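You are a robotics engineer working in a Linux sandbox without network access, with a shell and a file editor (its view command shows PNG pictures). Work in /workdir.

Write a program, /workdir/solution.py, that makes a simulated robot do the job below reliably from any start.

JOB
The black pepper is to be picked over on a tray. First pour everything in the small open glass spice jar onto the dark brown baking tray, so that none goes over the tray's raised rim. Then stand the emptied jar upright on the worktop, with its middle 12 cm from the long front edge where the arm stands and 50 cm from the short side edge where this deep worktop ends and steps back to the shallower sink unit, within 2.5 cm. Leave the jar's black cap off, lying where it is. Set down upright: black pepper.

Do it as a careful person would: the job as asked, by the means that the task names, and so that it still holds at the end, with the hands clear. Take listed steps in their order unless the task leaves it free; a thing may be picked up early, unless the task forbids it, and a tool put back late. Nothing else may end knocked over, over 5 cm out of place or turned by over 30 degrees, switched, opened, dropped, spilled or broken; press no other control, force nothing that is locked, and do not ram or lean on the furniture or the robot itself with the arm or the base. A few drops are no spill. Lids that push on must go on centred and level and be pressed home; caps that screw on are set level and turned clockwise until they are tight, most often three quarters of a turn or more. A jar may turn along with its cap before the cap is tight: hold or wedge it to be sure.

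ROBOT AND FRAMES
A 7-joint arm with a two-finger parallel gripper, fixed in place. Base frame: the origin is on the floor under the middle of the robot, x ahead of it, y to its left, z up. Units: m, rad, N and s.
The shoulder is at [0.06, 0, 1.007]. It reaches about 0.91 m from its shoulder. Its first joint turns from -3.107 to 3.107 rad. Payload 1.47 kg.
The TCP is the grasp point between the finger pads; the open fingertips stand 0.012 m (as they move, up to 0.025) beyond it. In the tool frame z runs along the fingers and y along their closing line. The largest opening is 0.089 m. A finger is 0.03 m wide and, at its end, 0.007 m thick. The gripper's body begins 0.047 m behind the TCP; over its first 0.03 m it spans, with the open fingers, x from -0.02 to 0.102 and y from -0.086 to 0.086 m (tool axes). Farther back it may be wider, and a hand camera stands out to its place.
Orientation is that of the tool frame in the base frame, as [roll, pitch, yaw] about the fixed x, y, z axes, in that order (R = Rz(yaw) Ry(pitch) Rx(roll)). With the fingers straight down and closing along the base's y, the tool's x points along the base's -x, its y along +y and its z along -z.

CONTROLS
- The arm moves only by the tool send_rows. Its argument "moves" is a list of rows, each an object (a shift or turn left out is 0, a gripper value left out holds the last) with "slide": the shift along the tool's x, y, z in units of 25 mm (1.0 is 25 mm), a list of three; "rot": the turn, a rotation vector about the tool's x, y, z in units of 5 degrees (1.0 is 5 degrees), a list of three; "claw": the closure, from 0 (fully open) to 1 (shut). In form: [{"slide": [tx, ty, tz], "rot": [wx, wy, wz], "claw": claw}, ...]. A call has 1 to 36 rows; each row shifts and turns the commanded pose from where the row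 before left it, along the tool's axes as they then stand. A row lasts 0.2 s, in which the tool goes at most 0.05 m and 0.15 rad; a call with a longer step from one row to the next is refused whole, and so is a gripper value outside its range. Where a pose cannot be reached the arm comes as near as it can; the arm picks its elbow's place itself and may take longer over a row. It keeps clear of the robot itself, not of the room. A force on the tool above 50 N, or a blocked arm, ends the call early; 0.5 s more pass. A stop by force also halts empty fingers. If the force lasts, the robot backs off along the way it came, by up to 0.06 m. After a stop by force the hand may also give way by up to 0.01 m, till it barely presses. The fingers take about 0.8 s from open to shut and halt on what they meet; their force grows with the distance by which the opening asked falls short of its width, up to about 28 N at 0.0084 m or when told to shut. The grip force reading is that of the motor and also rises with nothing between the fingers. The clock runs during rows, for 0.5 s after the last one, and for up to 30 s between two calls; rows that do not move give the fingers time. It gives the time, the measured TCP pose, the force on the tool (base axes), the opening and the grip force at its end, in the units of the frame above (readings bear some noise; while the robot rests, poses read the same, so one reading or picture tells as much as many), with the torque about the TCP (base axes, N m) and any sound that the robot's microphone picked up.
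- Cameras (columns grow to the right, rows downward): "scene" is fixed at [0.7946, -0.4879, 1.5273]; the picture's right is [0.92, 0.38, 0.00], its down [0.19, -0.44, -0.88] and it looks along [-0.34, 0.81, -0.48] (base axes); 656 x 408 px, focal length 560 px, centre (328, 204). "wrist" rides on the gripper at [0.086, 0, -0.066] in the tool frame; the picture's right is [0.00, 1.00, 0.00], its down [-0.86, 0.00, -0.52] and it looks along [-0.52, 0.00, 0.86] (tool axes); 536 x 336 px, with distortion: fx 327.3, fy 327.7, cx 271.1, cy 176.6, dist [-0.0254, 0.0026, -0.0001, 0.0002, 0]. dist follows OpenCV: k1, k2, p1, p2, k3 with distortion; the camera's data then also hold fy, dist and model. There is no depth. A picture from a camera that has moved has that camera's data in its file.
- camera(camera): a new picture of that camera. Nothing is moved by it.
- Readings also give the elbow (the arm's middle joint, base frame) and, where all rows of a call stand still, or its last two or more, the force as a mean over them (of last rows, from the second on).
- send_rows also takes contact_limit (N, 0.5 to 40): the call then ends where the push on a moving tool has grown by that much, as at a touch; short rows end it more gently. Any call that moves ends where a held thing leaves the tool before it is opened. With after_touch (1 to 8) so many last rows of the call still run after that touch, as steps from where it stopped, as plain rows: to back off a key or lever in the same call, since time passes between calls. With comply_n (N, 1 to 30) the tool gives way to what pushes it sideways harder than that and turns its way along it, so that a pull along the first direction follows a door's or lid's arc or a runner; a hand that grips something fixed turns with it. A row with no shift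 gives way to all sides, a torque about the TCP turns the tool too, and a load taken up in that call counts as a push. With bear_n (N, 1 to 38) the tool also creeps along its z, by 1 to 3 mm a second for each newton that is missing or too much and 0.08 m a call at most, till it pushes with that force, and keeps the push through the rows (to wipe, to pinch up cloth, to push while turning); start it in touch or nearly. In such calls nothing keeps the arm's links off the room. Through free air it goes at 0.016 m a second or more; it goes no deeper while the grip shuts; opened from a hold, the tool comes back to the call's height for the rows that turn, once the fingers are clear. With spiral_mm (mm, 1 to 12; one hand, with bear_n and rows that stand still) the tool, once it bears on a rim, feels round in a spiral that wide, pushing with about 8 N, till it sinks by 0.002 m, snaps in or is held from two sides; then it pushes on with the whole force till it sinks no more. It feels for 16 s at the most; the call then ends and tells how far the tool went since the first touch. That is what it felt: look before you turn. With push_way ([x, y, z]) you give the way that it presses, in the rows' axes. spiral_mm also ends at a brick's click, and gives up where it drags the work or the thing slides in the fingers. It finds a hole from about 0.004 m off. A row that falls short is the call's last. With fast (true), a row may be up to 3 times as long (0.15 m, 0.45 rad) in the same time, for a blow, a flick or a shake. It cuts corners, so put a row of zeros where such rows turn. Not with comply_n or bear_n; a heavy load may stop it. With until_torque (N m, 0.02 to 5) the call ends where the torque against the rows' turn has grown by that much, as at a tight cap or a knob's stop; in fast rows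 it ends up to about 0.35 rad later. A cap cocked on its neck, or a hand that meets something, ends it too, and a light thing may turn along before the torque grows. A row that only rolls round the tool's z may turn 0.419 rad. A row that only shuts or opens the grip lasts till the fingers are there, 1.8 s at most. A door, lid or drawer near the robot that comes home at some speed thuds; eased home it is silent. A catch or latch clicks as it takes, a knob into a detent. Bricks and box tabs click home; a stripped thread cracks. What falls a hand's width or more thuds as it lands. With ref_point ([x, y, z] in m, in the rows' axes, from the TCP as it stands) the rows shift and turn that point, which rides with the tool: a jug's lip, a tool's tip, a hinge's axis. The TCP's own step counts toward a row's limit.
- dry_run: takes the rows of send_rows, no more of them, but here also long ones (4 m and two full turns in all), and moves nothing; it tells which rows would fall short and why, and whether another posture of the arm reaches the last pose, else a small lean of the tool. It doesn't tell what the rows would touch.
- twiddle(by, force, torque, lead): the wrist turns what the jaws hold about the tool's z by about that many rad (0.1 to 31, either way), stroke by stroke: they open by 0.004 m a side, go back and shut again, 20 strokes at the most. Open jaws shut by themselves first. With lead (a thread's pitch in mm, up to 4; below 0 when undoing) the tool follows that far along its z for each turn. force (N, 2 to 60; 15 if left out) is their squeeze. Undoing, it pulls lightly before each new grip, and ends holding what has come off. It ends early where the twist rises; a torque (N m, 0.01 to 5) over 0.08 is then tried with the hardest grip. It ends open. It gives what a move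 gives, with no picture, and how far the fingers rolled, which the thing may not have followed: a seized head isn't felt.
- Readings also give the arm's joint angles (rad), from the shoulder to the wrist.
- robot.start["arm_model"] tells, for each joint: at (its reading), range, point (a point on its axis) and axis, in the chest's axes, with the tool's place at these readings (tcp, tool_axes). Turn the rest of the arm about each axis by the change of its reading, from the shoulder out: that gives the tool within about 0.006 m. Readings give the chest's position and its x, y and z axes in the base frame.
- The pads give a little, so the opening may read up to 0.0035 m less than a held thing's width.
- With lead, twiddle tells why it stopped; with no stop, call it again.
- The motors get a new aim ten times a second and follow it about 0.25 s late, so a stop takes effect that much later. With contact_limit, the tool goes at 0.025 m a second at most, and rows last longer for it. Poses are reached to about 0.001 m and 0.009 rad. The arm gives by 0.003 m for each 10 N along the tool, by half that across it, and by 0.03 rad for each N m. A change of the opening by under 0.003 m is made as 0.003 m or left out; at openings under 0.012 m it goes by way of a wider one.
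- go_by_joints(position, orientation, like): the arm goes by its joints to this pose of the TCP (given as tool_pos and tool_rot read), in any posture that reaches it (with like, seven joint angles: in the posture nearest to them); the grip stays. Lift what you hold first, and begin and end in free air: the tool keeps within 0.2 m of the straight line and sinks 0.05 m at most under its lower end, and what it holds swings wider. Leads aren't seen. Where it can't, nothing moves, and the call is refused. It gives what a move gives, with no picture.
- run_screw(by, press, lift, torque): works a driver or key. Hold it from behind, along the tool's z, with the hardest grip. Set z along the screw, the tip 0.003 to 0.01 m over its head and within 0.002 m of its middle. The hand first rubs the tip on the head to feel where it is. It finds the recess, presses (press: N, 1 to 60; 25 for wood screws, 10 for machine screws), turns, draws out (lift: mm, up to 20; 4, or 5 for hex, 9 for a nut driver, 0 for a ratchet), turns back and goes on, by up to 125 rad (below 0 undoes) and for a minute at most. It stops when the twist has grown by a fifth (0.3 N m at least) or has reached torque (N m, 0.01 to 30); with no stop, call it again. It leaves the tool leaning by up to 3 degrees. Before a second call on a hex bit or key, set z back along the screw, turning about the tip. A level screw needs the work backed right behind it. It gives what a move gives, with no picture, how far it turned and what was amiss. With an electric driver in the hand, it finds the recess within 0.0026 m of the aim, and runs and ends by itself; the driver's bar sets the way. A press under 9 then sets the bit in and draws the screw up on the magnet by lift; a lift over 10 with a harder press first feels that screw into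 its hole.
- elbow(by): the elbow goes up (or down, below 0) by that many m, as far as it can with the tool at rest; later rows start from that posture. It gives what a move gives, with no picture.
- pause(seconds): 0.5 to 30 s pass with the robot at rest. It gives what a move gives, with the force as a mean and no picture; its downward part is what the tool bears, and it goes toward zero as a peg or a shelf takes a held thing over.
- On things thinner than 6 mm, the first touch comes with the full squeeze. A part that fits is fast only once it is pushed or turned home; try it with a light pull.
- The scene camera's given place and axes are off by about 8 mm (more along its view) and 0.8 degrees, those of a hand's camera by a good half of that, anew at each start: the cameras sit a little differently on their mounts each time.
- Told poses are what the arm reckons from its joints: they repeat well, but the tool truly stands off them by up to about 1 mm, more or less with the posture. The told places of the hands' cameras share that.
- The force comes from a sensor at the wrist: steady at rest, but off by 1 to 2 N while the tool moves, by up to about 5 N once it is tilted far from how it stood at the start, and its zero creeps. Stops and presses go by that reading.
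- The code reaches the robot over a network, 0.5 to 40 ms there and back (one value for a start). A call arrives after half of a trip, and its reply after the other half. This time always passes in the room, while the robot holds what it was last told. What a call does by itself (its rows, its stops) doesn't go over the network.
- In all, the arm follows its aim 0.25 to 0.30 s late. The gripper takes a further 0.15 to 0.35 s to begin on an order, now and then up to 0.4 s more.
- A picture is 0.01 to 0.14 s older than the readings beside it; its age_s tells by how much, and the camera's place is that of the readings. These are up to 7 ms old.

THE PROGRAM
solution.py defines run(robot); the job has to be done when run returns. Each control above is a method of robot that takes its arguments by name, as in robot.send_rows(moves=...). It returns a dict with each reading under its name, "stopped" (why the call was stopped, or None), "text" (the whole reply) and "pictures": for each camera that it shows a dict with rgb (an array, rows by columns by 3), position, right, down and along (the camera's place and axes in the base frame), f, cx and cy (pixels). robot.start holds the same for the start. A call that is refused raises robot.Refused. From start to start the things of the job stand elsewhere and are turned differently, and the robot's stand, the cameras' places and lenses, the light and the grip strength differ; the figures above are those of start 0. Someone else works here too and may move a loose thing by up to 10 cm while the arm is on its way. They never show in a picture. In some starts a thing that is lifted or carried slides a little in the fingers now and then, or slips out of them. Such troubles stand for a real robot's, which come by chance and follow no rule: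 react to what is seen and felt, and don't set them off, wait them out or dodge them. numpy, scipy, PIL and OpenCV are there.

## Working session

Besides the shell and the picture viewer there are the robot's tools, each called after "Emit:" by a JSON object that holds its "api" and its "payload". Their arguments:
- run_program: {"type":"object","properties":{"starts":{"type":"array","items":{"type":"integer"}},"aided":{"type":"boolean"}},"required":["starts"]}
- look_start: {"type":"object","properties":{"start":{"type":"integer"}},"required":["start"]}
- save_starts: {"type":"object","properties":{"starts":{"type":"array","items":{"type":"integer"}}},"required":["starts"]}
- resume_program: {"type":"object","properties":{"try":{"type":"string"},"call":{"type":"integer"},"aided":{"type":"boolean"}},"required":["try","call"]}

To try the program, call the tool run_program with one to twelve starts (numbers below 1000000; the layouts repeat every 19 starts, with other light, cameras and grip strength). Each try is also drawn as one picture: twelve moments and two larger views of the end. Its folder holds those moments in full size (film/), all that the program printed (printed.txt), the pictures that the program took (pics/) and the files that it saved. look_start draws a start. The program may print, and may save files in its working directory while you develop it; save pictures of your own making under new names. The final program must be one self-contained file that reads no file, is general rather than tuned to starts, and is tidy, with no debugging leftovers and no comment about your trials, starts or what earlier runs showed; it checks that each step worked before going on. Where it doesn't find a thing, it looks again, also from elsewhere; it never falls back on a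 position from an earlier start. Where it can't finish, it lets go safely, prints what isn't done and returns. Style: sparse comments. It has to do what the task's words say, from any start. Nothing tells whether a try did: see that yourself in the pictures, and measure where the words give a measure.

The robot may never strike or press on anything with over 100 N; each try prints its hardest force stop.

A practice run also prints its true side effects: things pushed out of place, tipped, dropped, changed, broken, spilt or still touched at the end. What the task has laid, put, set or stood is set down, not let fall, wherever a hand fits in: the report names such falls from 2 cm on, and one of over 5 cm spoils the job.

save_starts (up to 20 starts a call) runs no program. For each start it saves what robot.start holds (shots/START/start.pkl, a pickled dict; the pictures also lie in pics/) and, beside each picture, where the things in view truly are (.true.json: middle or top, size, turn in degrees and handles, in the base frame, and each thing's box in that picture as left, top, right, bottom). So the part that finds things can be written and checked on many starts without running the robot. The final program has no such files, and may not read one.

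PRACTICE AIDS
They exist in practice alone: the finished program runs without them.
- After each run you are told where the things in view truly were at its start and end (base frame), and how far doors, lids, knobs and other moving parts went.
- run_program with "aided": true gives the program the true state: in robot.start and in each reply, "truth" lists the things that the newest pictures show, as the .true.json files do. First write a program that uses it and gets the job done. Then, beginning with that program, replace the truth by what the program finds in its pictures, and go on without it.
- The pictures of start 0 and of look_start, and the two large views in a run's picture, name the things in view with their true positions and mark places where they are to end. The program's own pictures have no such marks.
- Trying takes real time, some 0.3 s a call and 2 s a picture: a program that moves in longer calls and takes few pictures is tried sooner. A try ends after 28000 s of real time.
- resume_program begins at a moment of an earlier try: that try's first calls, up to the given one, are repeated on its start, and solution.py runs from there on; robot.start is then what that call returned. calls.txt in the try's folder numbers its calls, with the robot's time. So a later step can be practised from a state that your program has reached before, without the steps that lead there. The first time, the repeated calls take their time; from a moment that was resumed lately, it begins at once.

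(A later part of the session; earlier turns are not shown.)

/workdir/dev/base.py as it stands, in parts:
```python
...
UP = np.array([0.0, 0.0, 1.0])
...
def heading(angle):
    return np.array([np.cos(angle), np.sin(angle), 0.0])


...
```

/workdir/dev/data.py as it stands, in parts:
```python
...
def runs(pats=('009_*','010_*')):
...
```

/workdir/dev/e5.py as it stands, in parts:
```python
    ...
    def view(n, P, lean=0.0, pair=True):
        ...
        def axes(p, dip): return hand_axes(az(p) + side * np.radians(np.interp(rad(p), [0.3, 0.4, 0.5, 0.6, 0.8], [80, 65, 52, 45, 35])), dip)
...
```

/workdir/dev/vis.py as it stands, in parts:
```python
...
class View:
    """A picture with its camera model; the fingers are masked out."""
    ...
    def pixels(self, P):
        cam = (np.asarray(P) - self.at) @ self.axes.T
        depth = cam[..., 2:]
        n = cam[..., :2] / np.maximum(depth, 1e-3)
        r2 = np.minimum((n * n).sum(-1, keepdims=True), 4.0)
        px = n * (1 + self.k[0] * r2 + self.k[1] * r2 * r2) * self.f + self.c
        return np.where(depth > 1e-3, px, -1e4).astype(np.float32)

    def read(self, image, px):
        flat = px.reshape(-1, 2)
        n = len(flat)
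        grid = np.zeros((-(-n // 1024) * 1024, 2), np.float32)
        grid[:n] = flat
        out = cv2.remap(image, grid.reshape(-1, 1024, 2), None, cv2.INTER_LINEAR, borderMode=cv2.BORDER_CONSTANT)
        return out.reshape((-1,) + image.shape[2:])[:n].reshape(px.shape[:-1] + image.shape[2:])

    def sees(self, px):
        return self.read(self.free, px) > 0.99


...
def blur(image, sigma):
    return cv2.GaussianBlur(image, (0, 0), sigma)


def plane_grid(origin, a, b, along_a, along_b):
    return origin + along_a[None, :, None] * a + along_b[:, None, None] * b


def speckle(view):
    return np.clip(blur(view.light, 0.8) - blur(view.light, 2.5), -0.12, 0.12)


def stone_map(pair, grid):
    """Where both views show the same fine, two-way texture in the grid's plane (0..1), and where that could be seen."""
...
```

```bash
cd /workdir && cat dev/e5.py && cat dev/gt.py dev/data.py dev/lg.py dev/t1.py dev/table.py dev/mont.py; nproc; free -g
```

```text
HAND = np.array([(x, y, z) for x, ys, zs in [(0.112, 0.017, (-0.05, -0.09)), (-0.06, 0.022, (-0.07, -0.12)), (0.012, 0.078, (-0.03, -0.075)), (-0.012, 0.078, (-0.03, -0.075)),
                 (0.015, 0.035, (0.025,)), (-0.015, 0.035, (0.025,)), (0.045, 0.045, (-0.15, -0.25)), (-0.045, 0.045, (-0.15, -0.25))] for y in (-ys, ys) for z in zs])

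def run(robot):
    np.set_printoptions(precision=3, suppress=True, linewidth=200)
    import json
    arm = Arm(robot); ch = arm.chain
    T = {t["name"]: t for t in robot.start["truth"]}
    j0 = T["black pepper jar"]["centre"]
    lay, c, u = TABLE[min(TABLE, key=lambda k: np.hypot(k[0] - j0[0], k[1] - j0[1]))]
    c = np.r_[c, 0.91]; u = np.r_[u, 0]; v = np.cross(UP, u)
    S = ch.shoulder
    log = []
    def az(p): return np.arctan2(p[1] - S[1], p[0] - S[0])
    def rad(p): return np.hypot(p[1] - S[1], p[0] - S[0])
    def show(n):
        r = arm.last
        for t in r.get("truth", []): T[t["name"]] = t
        if r['stopped'] and n != 'open': print(n, r["time_s"], r["stopped"], arm.p, arm.q, r["contact_force"], r["width"], "jar", T["black pepper jar"]["centre"], T["black pepper jar"]["tilt"], "tray", T["baking tray"]["centre"])
    def pic(n, cam="wrist"):
        r = robot.camera(camera=cam)
        for t in r.get("truth", []): T[t["name"]] = t
        log.append(dict(name=n, cam=cam, pic=r["pictures"][cam], p=arm.p, R=arm.R, width=arm.width, truth=dict(T), layout=lay))
        show(n)
    def jar(): return np.array(T["black pepper jar"]["centre"])
    def tray(): return np.array(T["baking tray"]["centre"])
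    def view(n, P, lean=0.0, pair=True):
        a = az(P); R = hand_axes(a, np.radians(58.7 - lean))
        p = P - R @ [0.086, 0, -0.066]
        if len(log) == 1:
            arm.joints(p, R, ch.solve(p, R, [a, -0.3, 0, 1.3, 0, 1.3, 0]))
        else:
            arm.move(p, R, step=0.045, swing=0.14)
        pic(n + "1")
        if pair:
            arm.move(p + 0.05 * R[:, 1] + 0.035 * heading(a), R); pic(n + "2")
    rng = np.random.default_rng(int(abs(arm.p).sum() * 1e4))
    try:
        log.append(dict(name="start", cam="scene", pic=robot.start["pictures"]["scene"], p=arm.p, R=arm.R, width=arm.width, truth=dict(T), layout=lay))
        view("A", np.r_[S[:2], 1.42] + 0.38 * heading(az(arm.p)))
        ur = (S - c) @ u
        view("B", c + (ur - 0.36) * u + 0.08 * v + 0.48 * UP, 0)
        view("C", c + (ur + 0.0) * u + 0.12 * v + 0.48 * UP, 0)
        view("D", c + (ur + 0.33) * u + 0.08 * v + 0.48 * UP, 0)
        view("T", c + (ur + 0.1) * u + 0.2 * v + 0.46 * UP, 24, False)
        side = 1 if az(c + 0.5 * u + 0.12 * v) > 0 else -1
        def axes(p, dip): return hand_axes(az(p) + side * np.radians(np.interp(rad(p), [0.3, 0.4, 0.5, 0.6, 0.8], [80, 65, 52, 45, 35])), dip)
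        dip = np.radians(27)
        def grasp(): return np.r_[jar()[:2], 0.957]
        R = axes(grasp(), dip)
        hi = grasp() - 0.16 * R[:, 2] + 0.11 * UP + np.r_[rng.uniform(-0.05, 0.05, 2), 0]
        arm.joints(hi, R, ch.solve(hi, R, [az(hi) - side * 0.4, 0, 0, 2.2, side * 1.4, 1.2, -side * 2.2])); pic("hi")
        for k in range(3):
            g = grasp(); R = axes(g, dip)
            arm.move(g - 0.10 * R[:, 2] + 0.02 * UP + np.r_[rng.uniform(-0.01, 0.01, 2), 0], R); pic("pre")
            if np.linalg.norm(g - grasp()) > 0.003: continue
            arm.move(g - 0.05 * R[:, 2], R); pic("near")
            if np.linalg.norm(g - grasp()) < 0.003: break
            arm.move(g - 0.14 * R[:, 2] + 0.06 * UP, R)
        arm.move(g, R, step=0.01)
        arm.claw(1.0); pic("closed")
        arm.claw(0.0)
        dip = np.radians(rng.uniform(20, 42)); R = axes(g, dip)
        dz = rng.uniform(-0.005, 0.022)
        g = g + dz * UP + rng.uniform(-0.006, 0.006) * R[:, 2] * [1, 1, 0]
        arm.move(g, R, step=0.01); arm.claw(1.0)
        arm.move(g + [0, 0, 0.065], R, step=0.01); pic("lift")
        aim = tray(); aim[2] = 0.91
        aim -= max(0, rad(aim) - 0.76) * heading(az(aim))
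        Rp = axes(aim, 0); a = np.arctan2(Rp[1, 2], Rp[0, 2])
        axis = R.T @ UP
        def att(roll):
            A = hand_axes(a, np.interp(roll, [0, 1.2], [dip, np.radians(6)]))
            return turn(A[:, 2], side * roll) @ A
        m = att(np.radians(135)) @ axis; m[2] = 0
        xy = aim - 0.05 * m - 0.025 * m / np.linalg.norm(m)
        def pose(roll):
            A = att(roll)
            return np.r_[xy[:2], max(1.02 + dz, 0.91 + 0.02 - (HAND @ A[2]).min())], A
        P, A = pose(0)
        mid = P - 0.15 * np.array([np.cos(a), np.sin(a), 0])
        arm.move(mid, A, step=0.02); pic("mid")
        arm.move(P, A, step=0.02); pic("over")
        if arm.width < 0.03: return
        arm.follow([pose(r) for r in np.radians(np.arange(5, 96, 5))])
        arm.follow([pose(r) for r in np.radians(np.arange(97, 180.1, 2))]); robot.pause(seconds=1.0); pic("r180")
        arm.follow([pose(r) for r in np.radians(np.arange(174, -1, -6))]); pic("back")
        arm.move(mid, A, step=0.02); pic("mid2")
        G = tray() + np.r_[rng.uniform(-0.04, 0.04, 2), 0] - 0.04 * heading(az(tray())); G[2] = 1.02 + dz
        Rg = axes(G, dip)
        arm.move(G, Rg, step=0.02)
        arm.move(G - [0, 0, 0.1], Rg, step=0.004, contact_limit=3)
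        arm.claw(0.0); show("open")
        arm.move(arm.p - 0.1 * Rg[:, 2] + 0.02 * UP, step=0.015); pic("tpre")
        arm.move(arm.p - 0.05 * Rg[:, 2] + 0.08 * UP); pic("thi")
    finally:
        import pickle
        pickle.dump(log, open("log.pkl", "wb"))
import json,pickle,numpy as np
def things(s):
    T={}
    for c in('scene','wrist'):
        for t in json.load(open(f'/workdir/shots/{s}/pics/000_{c}.true.json'))['things']: T[t['name']]=t
    return T
def start(s): return pickle.load(open(f'/workdir/shots/{s}/start.pkl','rb'))
def frame(s):
    s%=19
    T=things(s)
    if 'front ledge' in T:
        L=T['front ledge'];a=np.radians(L['yaw']);u=np.array([np.cos(a),np.sin(a)]);v=np.array([-u[1],u[0]])
        return np.array(L['top'][:2])-1.19*u-0.14*v,u,v
    if 'lid' in T:
        a=np.radians(T['lid']['yaw']);u=np.array([np.cos(a),np.sin(a)]);v=np.array([-u[1],u[0]])
        return np.array(T['lid']['centre'][:2])-0.26*u-0.15*v,u,v
    return {2:(np.array([0.329,0.188])-0.44*np.array([.7071,-.7071])-0.015*np.array([.7071,.7071]),np.array([.7071,-.7071]),np.array([.7071,.7071])),
            5:(np.array([0.258,-0.187])-0.44*np.array([-.7071,-.7071])-0.015*np.array([.7071,-.7071]),np.array([-.7071,-.7071]),np.array([.7071,-.7071]))}[s]
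if __name__=='__main__':
  for s in range(19):
    c,u,v=frame(s);T=things(s);d=start(s)
    f=lambda p:np.round([(np.array(p[:2])-c)@u,(np.array(p[:2])-c)@v],3)
    S=np.array([.06,0]);g=c+.5*u+.12*v
    D=lambda p:round(float(np.linalg.norm(np.array(p[:2])-S)),3)
    print(s,round(np.degrees(np.arctan2(v[1],v[0]))),'goal',g.round(3),'rob',f(S),'jar',f(T['black pepper jar']['centre']),'tray',f(T['baking tray']['centre']),'lid',f(T['lid']['centre']) if 'lid' in T else None,'tool',f(d['tool_pos']),'dist',D(T['black pepper jar']['centre']),D(T['baking tray']['centre']),D(g))
import glob,pickle,numpy as np,sys
sys.path.insert(0,'/workdir/dev')
import gt
def runs(pats=('009_*','010_*')):
    for p in pats:
        for d in sorted(glob.glob('/workdir/runs/'+p)):
            try: L=pickle.load(open(d+'/log.pkl','rb'))
            except Exception: continue
            if len(L)<5: continue
            s=int(d.split('start')[1])
            yield s,{e['name']:e for e in L},gt.frame(s)
import pickle,sys,cv2,numpy as np
def load(d):
    import glob
    return pickle.load(open(glob.glob(d+'/**/log.pkl',recursive=True)[0],'rb'))
def sheet(items,out,cols=4,scale=0.9,gamma=1.0):
    ims=[]
    for n,im in items:
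        im=cv2.resize(im[...,::-1],(int(536*scale),int(336*scale)),interpolation=cv2.INTER_AREA if scale<1 else cv2.INTER_CUBIC)
        im=(255*(im/255.)**gamma).astype(np.uint8).copy()
        cv2.putText(im,n,(3,14),0,0.5,(0,255,255),1);ims.append(im)
    while len(ims)%cols: ims.append(ims[0]*0)
    cv2.imwrite(out,np.vstack([np.hstack(ims[i:i+cols]) for i in range(0,len(ims),cols)]))
if __name__=='__main__':
    L=load(sys.argv[1]);names=sys.argv[3:]
    sheet([(e['name'],e['pic']['rgb']) for e in L if not names or e['name'] in names],sys.argv[2],gamma=0.8)
import sys;sys.path.insert(0,'/workdir/dev')
from vis import *
import data
rows=[]
for s,L,(c,u,v) in data.runs():
    if s not in map(int,sys.argv[1:]): continue
    g=plane_grid(np.r_[c,0.91],np.r_[u,0],np.r_[v,0],np.arange(-0.2,1.2,0.002),np.arange(0.55,-0.2,-0.002))
    r=[]
    for n in 'ABCD':
        pair=[View(L[n+k]['pic']) for k in '12']
        m,seen=stone_map(pair,g)
        im=cv2.cvtColor((m*255).astype(np.uint8),cv2.COLOR_GRAY2BGR);im[~seen]=(60,0,0)
        cv2.line(im,(100,275),(700,275),(0,0,255));cv2.line(im,(100,275),(100,140),(0,0,255))
        r.append(cv2.resize(im,None,fx=0.7,fy=0.7,interpolation=cv2.INTER_AREA))
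    rows.append(np.hstack(r))
cv2.imwrite('/workdir/dev/a.png',np.vstack(rows))
TABLE = {(0.655, 0.091): (0, [-0.0285, 0.4525], [0.7071, -0.7071]), (0.482, 0.49): (1, [-0.39, 0.25], [1.0, 0.0]), (0.361, 0.233): (2, [0.0073, 0.4885], [0.7071, -0.7071]), (0.413, -0.23): (3, [0.25, 0.39], [0.0, -1.0]), (0.303, -0.325): (4, [0.6295, 0.2055], [-0.7071, -0.7071]), (0.276, -0.469): (5, [0.5585, 0.1347], [-0.7071, -0.7071]), (0.413, 0.216): (6, [-0.0995, 0.5235], [0.7071, -0.7071]), (0.684, 0.054): (7, [-0.0285, 0.5945], [0.7071, -0.7071]), (0.457, 0.01): (8, [0.0075, 0.4175], [0.7071, -0.7071]), (0.249, 0.318): (9, [-0.2049, 0.6298], [0.7071, -0.7071]), (0.411, 0.367): (10, [-0.0985, 0.5235], [0.7071, -0.7071]), (0.374, -0.368): (11, [0.5585, 0.1345], [-0.7071, -0.7071]), (0.379, 0.263): (12, [0.0075, 0.5595], [0.7071, -0.7071]), (0.267, -0.437): (13, [0.25, 0.39], [0.0, -1.0]), (0.198, 0.389): (14, [-0.2055, 0.6295], [0.7071, -0.7071]), (0.396, 0.2): (15, [-0.0285, 0.5235], [0.7071, -0.7071]), (0.665, 0.156): (16, [0.0075, 0.5585], [0.7071, -0.7071]), (0.416, 0.212): (17, [0.0071, 0.4878], [0.7071, -0.7071]), (0.546, 0.043): (18, [0.0075, 0.4885], [0.7071, -0.7071])}
import cv2,numpy as np,sys
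def mont(files,out,cols=3,scale=1.0):
    ims=[cv2.imread(f) for f in files]
    ims=[cv2.resize(i,None,fx=scale,fy=scale,interpolation=cv2.INTER_AREA if scale<1 else cv2.INTER_CUBIC) for i in ims]
    h=max(i.shape[0] for i in ims);w=max(i.shape[1] for i in ims)
    rows=(len(ims)+cols-1)//cols
    M=np.zeros((rows*h,cols*w,3),np.uint8)
    for k,(i,f) in enumerate(zip(ims,files)):
        i=i.copy();cv2.putText(i,f[-34:],(3,12),0,0.4,(0,255,255),1)
        M[k//cols*h:k//cols*h+i.shape[0],k%cols*w:k%cols*w+i.shape[1]]=i
    cv2.imwrite(out,M)
if __name__=='__main__':
    mont(sys.argv[4:],sys.argv[1],int(sys.argv[2]),float(sys.argv[3]))
2
               total        used        free      shared  buff/cache   available
Mem:               3           0           3           0           0           3
Swap:              0           0           0
```

```bash
cd /workdir && python3 dev/lg.py runs/009_start42 dev/a.png && python3 dev/gt.py
```

```text
0 45 goal [0.41  0.184] rob [ 0.382 -0.257] jar [0.739 0.228] tray [0.508 0.458] lid None tool [ 0.583 -0.091] dist 0.602 0.727 0.395
1 90 goal [0.11 0.37] rob [ 0.45 -0.25] jar [0.872 0.24 ] tray [0.581 0.476] lid [0.26 0.15] tool [0.461 0.063] dist 0.647 0.738 0.373
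2 45 goal [0.446 0.22 ] rob [ 0.383 -0.308] jar [0.431 0.069] tray [0.597 0.438] lid None tool [ 0.565 -0.069] dist 0.381 0.776 0.444
3 0 goal [ 0.37 -0.11] rob [ 0.39 -0.19] jar [0.62  0.163] tray [0.507 0.405] lid None tool [ 0.602 -0.01 ] dist 0.421 0.606 0.329
4 -45 goal [ 0.361 -0.233] rob [ 0.548 -0.257] jar [0.606 0.144] tray [0.508 0.458] lid [0.26  0.151] tool [ 0.443 -0.016] dist 0.406 0.717 0.38
5 -45 goal [ 0.29  -0.304] rob [ 0.448 -0.257] jar [0.627 0.227] tray [0.54  0.429] lid None tool [ 0.747 -0.004] dist 0.516 0.693 0.381
6 45 goal [0.339 0.255] rob [ 0.483 -0.257] jar [0.58  0.145] tray [0.557 0.429] lid None tool [ 0.696 -0.107] dist 0.414 0.691 0.378
7 45 goal [0.41  0.326] rob [ 0.483 -0.358] jar [0.886 0.122] tray [0.479 0.398] lid None tool [ 0.698 -0.105] dist 0.626 0.756 0.478
8 45 goal [0.446 0.149] rob [ 0.332 -0.258] jar [0.606 0.03 ] tray [0.522 0.41 ] lid None tool [ 0.596 -0.056] dist 0.397 0.695 0.414
9 45 goal [0.233 0.361] rob [ 0.633 -0.258] jar [0.541 0.101] tray [0.583 0.383] lid [0.26 0.15] tool [0.414 0.09 ] dist 0.37 0.643 0.401
10 45 goal [0.34  0.255] rob [ 0.482 -0.258] jar [0.471 0.25 ] tray [0.508 0.457] lid None tool [ 0.717 -0.004] dist 0.508 0.716 0.379
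11 -45 goal [ 0.29  -0.304] rob [ 0.448 -0.257] jar [0.486 0.225] tray [0.508 0.458] lid None tool [0.739 0.052] dist 0.484 0.718 0.381
12 45 goal [0.446 0.291] rob [ 0.433 -0.359] jar [0.472 0.053] tray [0.563 0.407] lid None tool [ 0.708 -0.172] dist 0.413 0.776 0.483
13 0 goal [ 0.37 -0.11] rob [ 0.39 -0.19] jar [0.827 0.017] tray [0.574 0.426] lid None tool [ 0.681 -0.117] dist 0.484 0.643 0.329
14 45 goal [0.233 0.361] rob [ 0.633 -0.257] jar [0.455 0.115] tray [0.62  0.443] lid None tool [ 0.81  -0.014] dist 0.413 0.7 0.4
15 45 goal [0.41  0.255] rob [ 0.433 -0.308] jar [0.529 0.071] tray [0.58  0.395] lid None tool [ 0.657 -0.173] dist 0.391 0.718 0.433
16 45 goal [0.446 0.29 ] rob [ 0.432 -0.358] jar [0.749 0.18 ] tray [0.508 0.457] lid None tool [ 0.729 -0.205] dist 0.625 0.819 0.483
17 45 goal [0.445 0.219] rob [ 0.382 -0.307] jar [0.484 0.094] tray [0.631 0.443] lid [0.26 0.15] tool [0.407 0.05 ] dist 0.414 0.79 0.443
18 45 goal [0.446 0.22 ] rob [ 0.382 -0.308] jar [0.696 0.066] tray [0.549 0.443] lid [0.26  0.149] tool [ 0.288 -0.035] dist 0.488 0.77 0.444
```

View /workdir/dev/a.png

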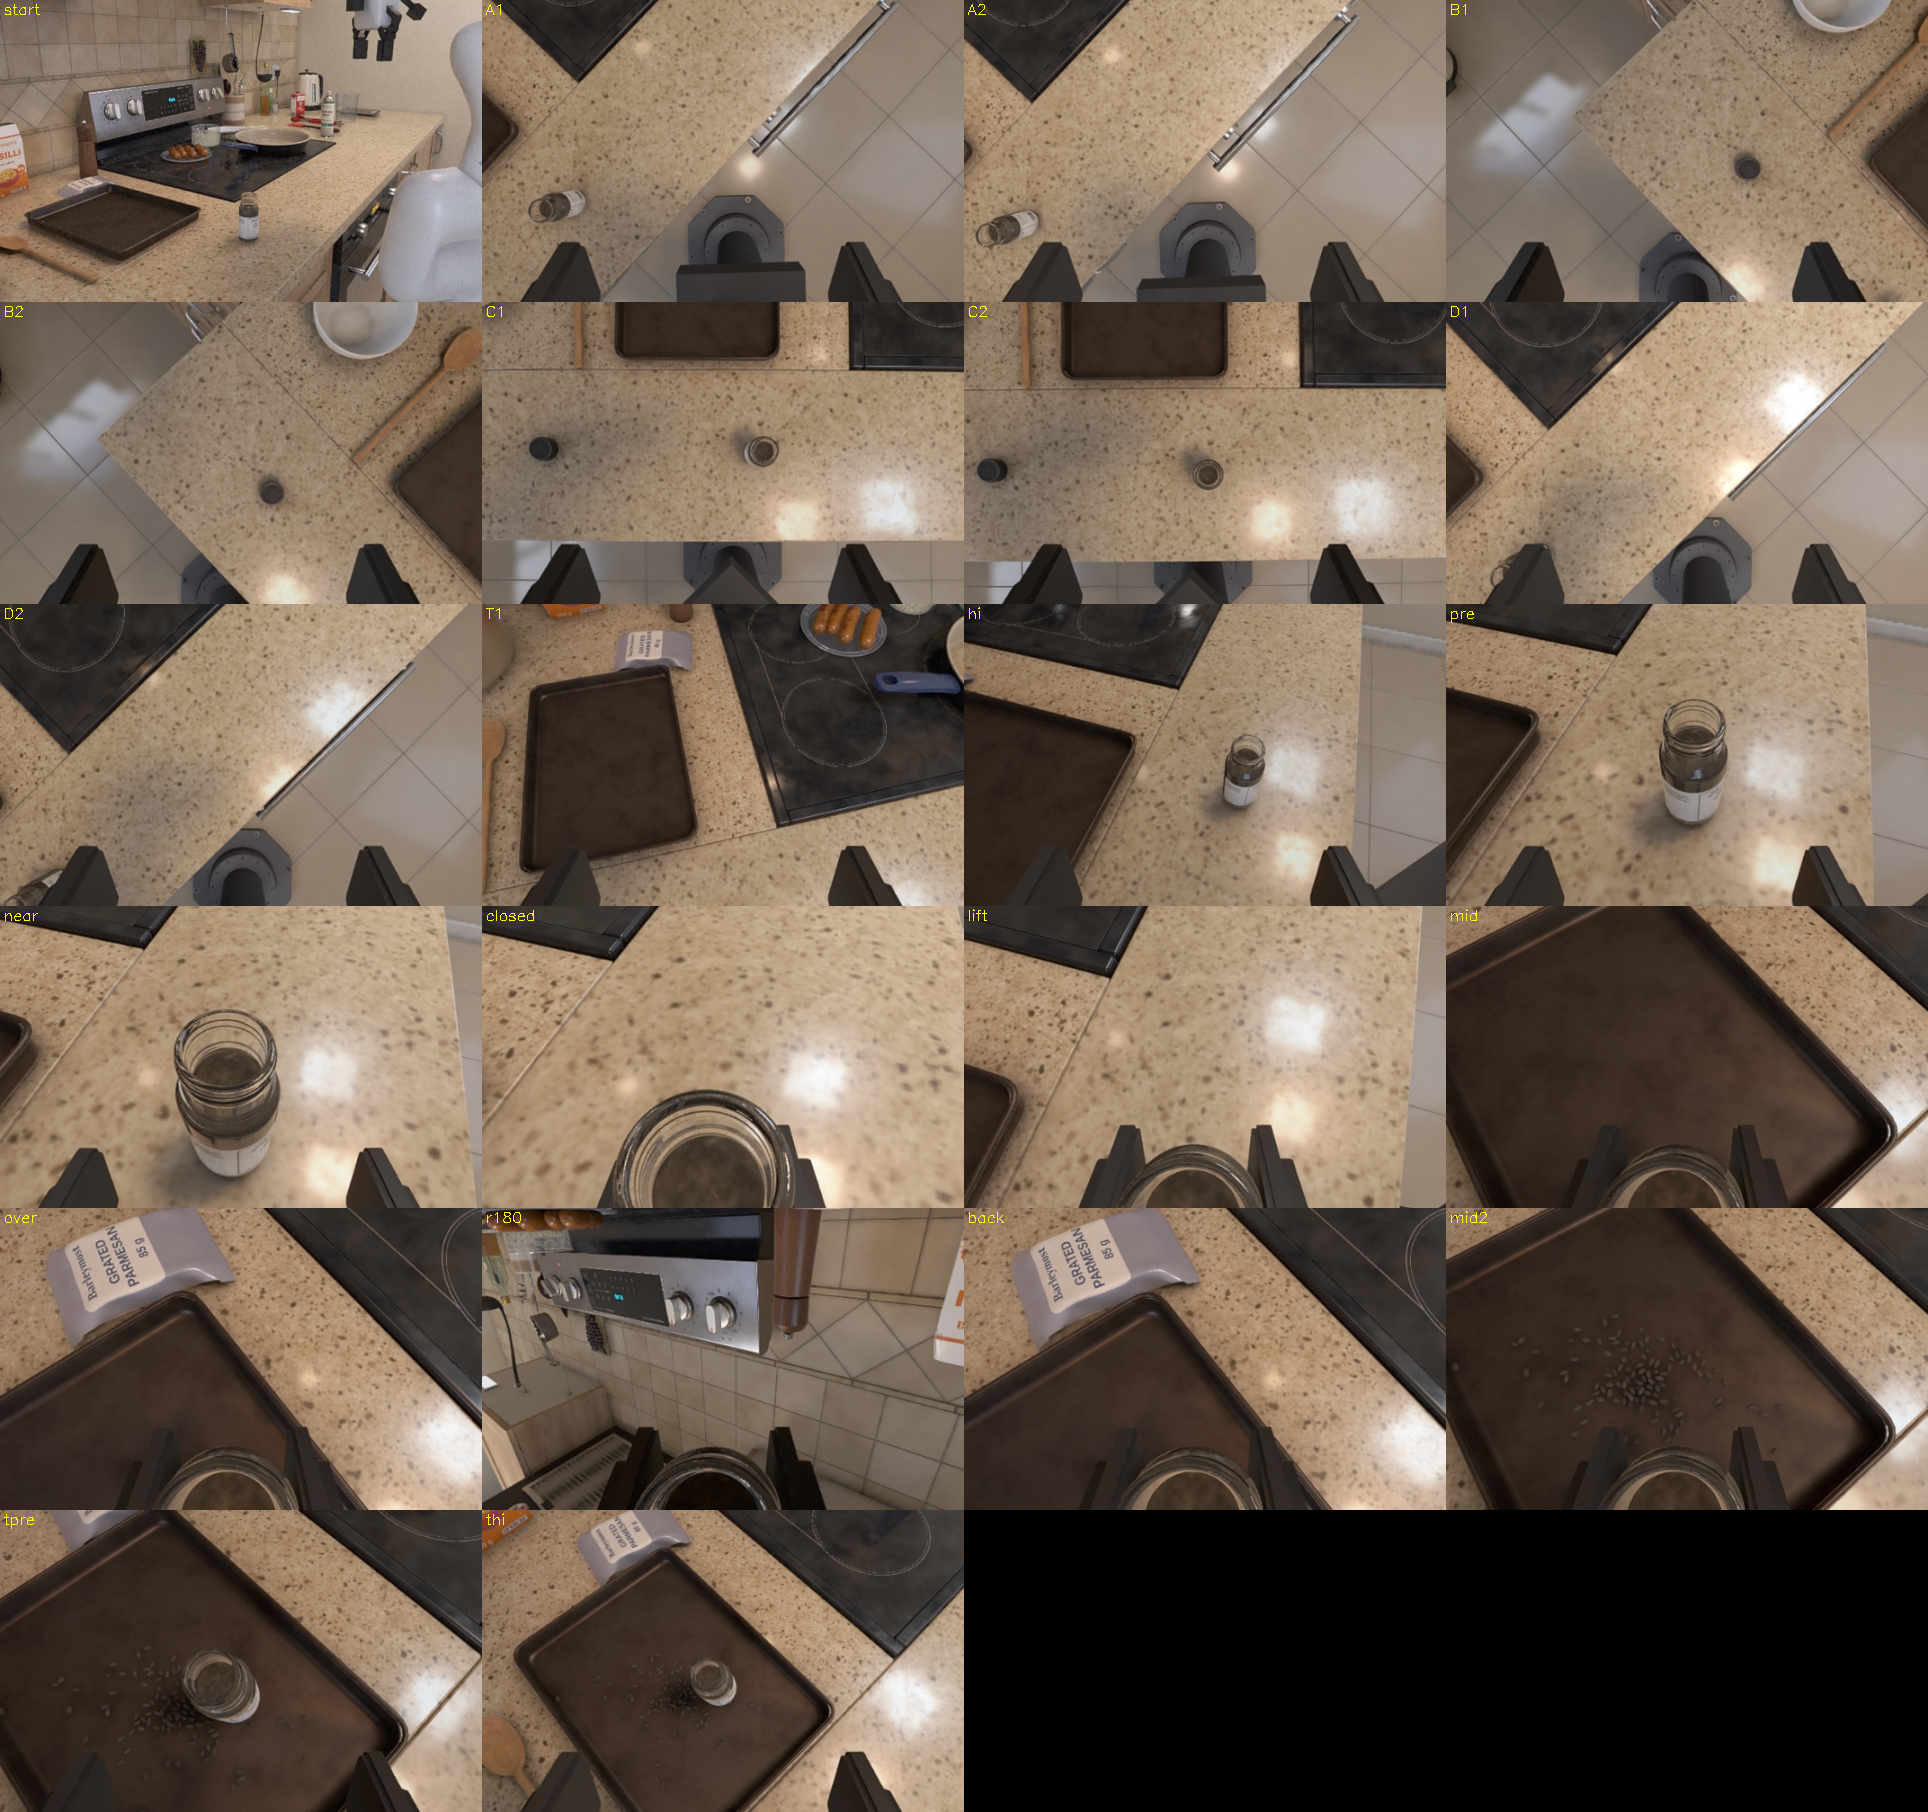

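```bash
cd /workdir && cat > dev/top.py <<'EOF'
from vis import *

X, Y = np.eye(3)[:2]


def worktop_height(pair):
    """The level at which the two views agree best."""
    span = np.arange(-0.3, 0.3, 0.004)
    textures = [speckle(view) for view in pair]

    def match(z):
        grid = plane_grid(np.r_[pair[0].at[:2], z], X, Y, span, span)
        px = [view.pixels(grid) for view in pair]
        seen = pair[0].sees(px[0]) & pair[1].sees(px[1])
        a, b = [view.read(t, p)[seen] for view, t, p in zip(pair, textures, px)]
        return a @ b / np.sqrt((a @ a) * (b @ b) + 1e-9)

    z = max(pair[0].at[2] - np.arange(0.3, 0.75, 0.01), key=match)
    z = max(z + np.arange(-0.01, 0.0101, 0.001), key=match)
    return z, match(z)


def best_step(xy, stone, angles, least, band, bin_size=0.002):
    """The line (normal's angle, offset, score) with stone just beyond it and none before it."""
    best = (0.0, 0.0, -np.inf)
    k = int(band / bin_size)
    for angle in angles:
        s = xy @ heading(angle)[:2]
        first = s.min() - band
        index = ((s - first) / bin_size).astype(int)
        n = index.max() + k + 2
        gain = np.r_[0, np.cumsum(np.bincount(index, stone - 0.3, n))]
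        stray = np.r_[0, np.cumsum(np.bincount(index, np.maximum(stone - 0.3, 0), n))]
        i = np.arange(k, n - k)
        score = np.minimum(gain[i + k] - gain[i], gain[i - k] - gain[i]) - stray[i - k]
        score[first + i * bin_size < least] = -np.inf
        if score.max() > best[2]:
            best = (angle, first + i[score.argmax()] * bin_size, score.max())
    return best
EOF
cat > dev/t3.py <<'EOF'
import sys,time;sys.path.insert(0,'/workdir/dev')
from top import *
import data
for s,L,(c,u,v) in data.runs():
    out=[]
    for n in 'ABCD':
        t=time.time()
        pair=[View(L[n+k]['pic']) for k in '12']
        z,m=worktop_height(pair)
        span=np.arange(-0.45,0.45,0.002)
        g=plane_grid(np.r_[pair[0].at[:2],z],X,Y,span,span)
        st,seen=stone_map(pair,g)
        S=np.array([0.06,0])
        xy=(g[...,:2]-S)[::2,::2][seen[::2,::2]];val=st[::2,::2][seen[::2,::2]]
        az=np.arctan2(*(pair[0].at[:2]-S)[::-1])
        a,d,sc=best_step(xy,val,az+np.radians(np.arange(-80,80.1,1)),0.08,0.05)
        ta=np.arctan2(v[1],v[0]);td=(c-S)@v
        out.append('%s z%+.0f m%.2f a%+.1f d%+.0f sc%4.0f'%(n,(z-.91)*1e3,m,np.degrees((a-ta+np.pi)%(2*np.pi)-np.pi),(d-td)*1e3,sc))
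    print(s,' | '.join(out),round(time.time()-t,1))
EOF
python3 dev/t3.py
```

```text
39 A z-3 m0.79 a+1.4 d-5 sc 555 | B z+18 m0.98 a+0.9 d-10 sc 286 | C z-3 m0.80 a-0.0 d+4 sc 266 | D z-0 m0.68 a+0.1 d-0 sc 538 0.2
41 A z-3 m0.44 a+1.3 d-12 sc 484 | B z-6 m0.59 a-22.2 d-80 sc  89 | C z-5 m0.66 a+0.1 d-2 sc 290 | D z-5 m0.61 a+0.2 d+6 sc 509 0.3
42 A z+8 m0.49 a+2.1 d-15 sc 547 | B z+5 m0.74 a+0.4 d+7 sc 334 | C z+6 m0.78 a-2.0 d-11 sc 256 | D z+6 m0.73 a-0.6 d+10 sc 532 0.3
43 A z+5 m0.64 a+0.8 d-0 sc 596 | B z+12 m0.62 a+16.9 d+110 sc 164 | C z+14 m0.74 a-2.2 d-0 sc 240 | D z+13 m0.66 a+0.6 d+5 sc 556 0.3
44 A z-8 m0.71 a-0.3 d+5 sc 298 | B z-3 m0.52 a-11.0 d-34 sc 153 | C z-7 m0.70 a+0.3 d+6 sc 268 | D z-8 m0.68 a+0.5 d+10 sc 550 0.2
45 A z+6 m0.49 a-0.5 d+15 sc 449 | B z+2 m0.59 a+12.3 d+90 sc 187 | C z+4 m0.70 a-0.0 d+8 sc 273 | D z+7 m0.63 a+1.0 d+10 sc 454 0.3
46 A z+1 m0.58 a+1.3 d+5 sc 521 | B z-4 m0.45 a+54.0 d+87 sc  45 | C z+3 m0.74 a-1.1 d+17 sc 255 | D z+4 m0.57 a+0.9 d+7 sc 452 0.3
47 A z+7 m0.64 a+1.3 d+7 sc 478 | B z+5 m0.76 a-0.0 d+10 sc 446 | C z+8 m0.69 a-0.1 d+4 sc 266 | D z+7 m0.69 a-1.2 d+22 sc 544 0.3
48 A z+2 m0.71 a-1.6 d+8 sc 293 | B z-3 m0.58 a+15.9 d+113 sc 175 | C z+3 m0.73 a-2.0 d+4 sc 258 | D z+3 m0.74 a+0.7 d+8 sc 492 0.3
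49 A z-3 m0.74 a+0.5 d-3 sc 337 | B z-3 m0.60 a-13.1 d-43 sc 104 | C z+3 m0.70 a+0.0 d-0 sc 254 | D z-5 m0.59 a+0.6 d+9 sc 496 0.3
50 A z-10 m0.57 a-1.6 d+4 sc 583 | B z-7 m0.60 a-14.7 d-47 sc 152 | C z-5 m0.69 a+0.1 d+15 sc 252 | D z-6 m0.78 a-0.0 d+3 sc 552 0.3
51 A z+11 m0.64 a+0.9 d+10 sc 516 | B z+1 m0.64 a-17.8 d-53 sc  99 | C z+8 m0.71 a+0.0 d+7 sc 278 | D z+5 m0.60 a+0.4 d+12 sc 469 0.2
52 A z+12 m0.80 a-1.5 d-0 sc 353 | B z+10 m0.66 a+2.0 d+28 sc 356 | C z+15 m0.76 a-1.1 d+5 sc 260 | D z+15 m0.70 a+0.5 d+15 sc 521 0.2
53 A z+8 m0.55 a+2.0 d-4 sc 501 | B z+4 m0.59 a-16.1 d-52 sc 123 | C z+14 m0.69 a-2.2 d+10 sc 245 | D z+2 m0.67 a+0.8 d+0 sc 519 0.2
54 A z+0 m0.34 a-4.0 d+21 sc 438 | B z+1 m0.55 a-16.5 d-52 sc  92 | C z-11 m0.69 a-2.0 d-2 sc 284 | D z+9 m0.75 a+1.1 d+0 sc 528 0.2
55 A z+13 m0.63 a-0.2 d+11 sc 363 | B z+13 m0.44 a+50.8 d+84 sc  46 | C z+12 m0.67 a-1.9 d+11 sc 262 | D z+14 m0.59 a+0.5 d+15 sc 474 0.2
56 A z+1 m0.64 a+0.5 d-1 sc 518 | B z+5 m0.61 a-23.1 d-85 sc  89 | C z+5 m0.80 a-2.2 d-1 sc 263 | D z+1 m0.73 a+0.7 d-4 sc 513 0.2
57 A z+6 m0.83 a-1.8 d+6 sc 343 | B z+4 m0.55 a-23.2 d-83 sc 107 | C z+7 m0.77 a-0.1 d+13 sc 264 | D z-2 m0.66 a+0.7 d+1 sc 557 0.3
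```

```bash
cd /workdir && cat > dev/top.py <<'EOF'
from vis import *

X, Y = np.eye(3)[:2]
TOP = 0.91


def stone_points(pair):
    """Points of the worktop's plane seen in both views, and how surely (0..1) each is bare speckled stone."""
    along = pair[0].axes[2]
    middle = pair[0].at + along * (TOP - pair[0].at[2]) / along[2]
    span = np.arange(-0.45, 0.45, 0.002)
    grid = plane_grid(middle, X, Y, span, span)
    textures, seen = [], True
    for view in pair:
        px = view.pixels(grid)
        seen = seen & view.sees(px) & (view.read(blur(view.rgb.min(2), 2), px) < 235)
        textures.append(view.read(speckle(view), px))
    w = seen.astype(np.float32)
    shift = np.array(cv2.phaseCorrelate(*[blur(w * t, 1) for t in textures])[0])
    a, b = [w * t for t in textures]
    c = cv2.matchTemplate(a, b[3:-3, 3:-3], cv2.TM_CCORR)
    c = cv2.resize(c, None, fx=5, fy=5, interpolation=cv2.INTER_CUBIC)
    shift = (17 - np.array(cv2.minMaxLoc(c)[3])) / 5
    textures[1] = pair[1].read(speckle(pair[1]), pair[1].pixels(grid + 0.002 * np.r_[shift, 0]))
    (ay, ax), (by, bx) = [np.gradient(t) for t in textures]
    xx, yy, xy = blur(w * ax * bx, 3), blur(w * ay * by, 3), blur(w * (ax * by + ay * bx) / 2, 3)
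    energy = blur(w * (ax * ax + ay * ay + bx * bx + by * by) / 4, 3)
    weakest = (xx + yy) / 2 - np.hypot((xx - yy) / 2, xy)
    stone = np.clip(weakest / (energy + 4e-6), 0, 1)
    return np.column_stack([grid[seen][:, :2], stone[seen]])[::3], shift


def best_step(points, angles, offsets, band=0.05):
    """The line (its normal's angle, offset, score) with stone just beyond it and none before it."""
    best = (0.0, 0.0, -np.inf)
    bins = np.arange(offsets[0] - band, offsets[1] + band, 0.001)
    k = int(band / 0.001)
    for angle in angles:
        index = np.clip((points[:, :2] @ heading(angle)[:2] - bins[0]) / 0.001, 0, len(bins)).astype(int)
        gain = np.cumsum(np.bincount(index, np.clip(points[:, 2] - 0.25, -0.2, 0.2), len(bins) + 1))[:-1]
        stray = np.cumsum(np.bincount(index, points[:, 2] > 0.45, len(bins) + 1))[:-1]
        beyond, before = gain[2 * k:] - gain[k:-k], gain[:-2 * k] - gain[k:-k]
        score = beyond + before - 0.2 * stray[:-2 * k]
        score[np.minimum(beyond, before) < 10] = -np.inf
        if score.max() > best[2]:
            best = (angle, bins[k + score.argmax()], score.max())
    return best
EOF
cat > dev/t3.py <<'EOF'
import sys,time;sys.path.insert(0,'/workdir/dev')
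from top import *
import data
S=np.array([0.06,0])
E=[]
for s,L,(c,u,v) in data.runs():
    t=time.time();pts={};sh=[]
    for n in 'ABCD':
        pair=[View(L[n+k]['pic']) for k in '12']
        pts[n],q=stone_points(pair);sh.append(q)
    az=np.arctan2(*(L['A1']['p'][:2]-S)[::-1])
    ta=np.arctan2(v[1],v[0])
    a0,d0,sc0=best_step(pts['A'],az+np.radians(np.arange(-80,80.1,1)),(0.1,0.6))
    P=np.vstack(list(pts.values()))
    a,d,sc=best_step(P,a0+np.radians(np.arange(-8,8.1,0.2)),(d0-0.08,d0+0.08))
    V=heading(a)[:2];U=heading(a-np.pi/2)[:2]
    depth=P[:,:2]@V-d
    _,e,sc2=best_step(P[(depth>0.02)&(depth<0.22)],[a-np.pi/2],(-1.2,0.2))
    G=(e+0.5)*U+(d+0.12)*V
    err=np.array([(G-c)@u-0.5,(G-c)@v-0.12])*1e3;E.append(err)
    print(s,'A: a%+.1f sc%4.0f | a%+.1f sc%4.0f side sc%4.0f  goal err'%(np.degrees(a0-ta),sc0,np.degrees(a-ta),sc,sc2),err.round(1),np.round(sh,1).ravel(),round(time.time()-t,1))
E=np.array(E);print(np.median(E,0),E.std(0))
EOF
python3 dev/t3.py
```

```text
39 A: a+1.4 sc 925 | a+0.2 sc3078 side sc-inf  goal err [388.4   7.2] [ 0.2  0.   0.   0.   0.4 -0.2  0.2 -0.4] 0.4
41 A: a+1.3 sc 794 | a+0.1 sc2428 side sc 406  goal err [12.3  6.2] [ 0.  -0.2  0.4  0.   0.2  0.  -0.2 -0.4] 0.4
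42 A: a+1.1 sc 867 | a+0.9 sc2736 side sc 297  goal err [ 5.7 -0.1] [ 0.2  0.4 -0.2  0.   0.2  0.4  0.2  0.2] 0.4
43 A: a-0.2 sc 999 | a+0.0 sc2845 side sc 308  goal err [ 3.9 11.3] [ 0.2  0.4 -0.4  0.6  0.2  1.   0.4  0.6] 0.4
44 A: a+0.7 sc 561 | a+0.5 sc2392 side sc 303  goal err [ 3.5 12.8] [ 0.4 -0.2  0.4 -0.2  0.4 -0.2  0.  -0.6] 0.4
45 A: a+0.6 sc 787 | a+0.6 sc2547 side sc 447  goal err [ 7.  12.5] [-0.4 -0.6 -0.2 -0.4 -0.4 -0.4 -0.4 -0.4] 0.4
46 A: a+1.3 sc 857 | a-0.5 sc2313 side sc 474  goal err [16.5 16.6] [ 0.   0.   0.   0.4 -0.4 -0.4 -0.4 -0.2] 0.4
47 A: a+0.4 sc 851 | a+0.4 sc3011 side sc 228  goal err [ 2.5 11. ] [-0.4  0.  -0.2 -0.2 -0.4  0.  -0.4  0.2] 0.4
48 A: a-0.7 sc 529 | a-0.3 sc2248 side sc 313  goal err [10.  12.1] [-0.2 -0.2  0.  -0.2 -0.2  0.  -0.2  0.2] 0.4
49 A: a+0.6 sc 622 | a+0.6 sc2342 side sc 487  goal err [5.8 6.4] [ 0.2 -0.2 -0.2 -0.4 -0.2  0.2 -0.6  0.4] 0.4
50 A: a-0.6 sc1015 | a+0.0 sc2765 side sc 306  goal err [ 8.  11.1] [ 0.8  0.   0.4  0.4  0.4  0.4  0.4 -0.2] 0.4
51 A: a+0.9 sc 852 | a+0.3 sc2453 side sc 371  goal err [ 4.1 11.6] [-0.4  0.6 -0.2 -0.2 -0.4  0.4 -0.2  0.4] 0.4
52 A: a-0.4 sc 711 | a+0.8 sc2739 side sc 228  goal err [-6.3  9.9] [-0.8 -0.2 -0.4 -0.8 -1.   0.2 -0.8  0.6] 0.4
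53 A: a+1.0 sc 883 | a-0.0 sc2617 side sc 311  goal err [14.3  7. ] [-0.4  0.  -0.2 -0.4 -0.8  0.  -0.4  0.2] 0.4
54 A: a-3.1 sc 705 | a+0.1 sc2552 side sc 311  goal err [ 3.4 11. ] [-0.4 -0.2  0.  -0.6  0.6  0.4 -0.4  0.4] 0.4
55 A: a-0.0 sc 863 | a-0.0 sc2588 side sc 541  goal err [ 0.1 15. ] [-0.8  0.2 -0.6 -0.4 -0.8  0.2 -0.4  0.6] 0.4
56 A: a+0.5 sc 855 | a-0.1 sc2489 side sc 429  goal err [16.9  7. ] [ 0.   0.2 -0.4  0.  -0.4  0.  -0.2  0.2] 0.4
57 A: a-0.7 sc 584 | a-0.1 sc2416 side sc 694  goal err [ 5.5 16. ] [-0.4 -0.2 -0.2 -0.4 -0.4 -0.4 -0.2 -0.2] 0.4
[ 5.70409577 11.07900643] [87.6166517  3.9847053]
```

```bash
cd /workdir && cat >> dev/top.py <<'EOF'


def sharpen_edge(views, origin, along, inward, span):
    """How far inward of the given line the pictures show the worktop's edge."""
    across = np.arange(-0.026, 0.0101, 0.0005)
    grid = plane_grid(origin, along, inward, np.arange(*span, 0.002), across)
    total = np.zeros(len(across))
    for view in views:
        px = view.pixels(grid)
        seen = view.sees(px).all(0)
        for image in (view.light, 2 * view.warm):
            slope = np.clip(np.gradient(view.read(blur(image, 0.7), px), axis=0), -0.03, 0.03) * seen
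            total += np.abs(cv2.blur(slope, (25, 1))).sum(1)
    return across[blur(total, 2).argmax()], total
EOF
cat > dev/t3.py <<'EOF'
import sys,time;sys.path.insert(0,'/workdir/dev')
from top import *
import data
import matplotlib;matplotlib.use('Agg');import matplotlib.pyplot as plt
fig,ax=plt.subplots(4,5,figsize=(16,10));ax=iter(ax.ravel())
S=np.array([0.06,0])
E=[]
for s,L,(c,u,v) in data.runs():
    if s==39: continue
    t=time.time();pts={};sh=[];views=[]
    for n in 'ABCD':
        pair=[View(L[n+k]['pic']) for k in '12'];views+=pair
        pts[n],q=stone_points(pair);sh.append(q)
    az=np.arctan2(*(L['A1']['p'][:2]-S)[::-1])
    ta=np.arctan2(v[1],v[0])
    a0,d0,sc0=best_step(pts['A'],az+np.radians(np.arange(-80,80.1,1)),(0.1,0.6))
    P=np.vstack(list(pts.values()))
    a,d,sc=best_step(P,a0+np.radians(np.arange(-8,8.1,0.2)),(d0-0.08,d0+0.08))
    V=heading(a);U=heading(a-np.pi/2)
    depth=P[:,:2]@V[:2]-d
    _,e,sc2=best_step(P[(depth>0.02)&(depth<0.22)],[a-np.pi/2],(-1.2,0.2))
    C=e*U+d*V+TOP*UP
    dv,t1=sharpen_edge([w for w in views if (w.at-C)@V>0],C,U,V,(0.25,0.75))
    du,t2=sharpen_edge(views,C,V,U,(0.02,0.22))
    G=(C+(0.5+du)*U+(0.12+dv)*V)[:2]
    err=np.array([(G-c)@u-0.5,(G-c)@v-0.12])*1e3;E.append(err)
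    print(s,'goal err',err.round(1),round(du*1e3,1),round(dv*1e3,1),round(time.time()-t,1))
    x=next(ax);across=np.arange(-0.026, 0.0101, 0.0005)*1e3
    x.plot(across,t1/t1.max(),'b');x.plot(across,t2/t2.max(),'r');x.axvline(dv*1e3-err[1],c='b');x.axvline(du*1e3-err[0],c='r');x.set_title(str(s))
E=np.array(E);print(np.median(E,0),E.std(0));plt.tight_layout();plt.savefig('dev/a.png',dpi=70)
EOF
python3 dev/t3.py
```

```text
Traceback (most recent call last):
  File "/workdir/dev/t3.py", line 4, in <module>
    import matplotlib;matplotlib.use('Agg');import matplotlib.pyplot as plt
    ^^^^^^^^^^^^^^^^^
ModuleNotFoundError: No module named 'matplotlib'
```

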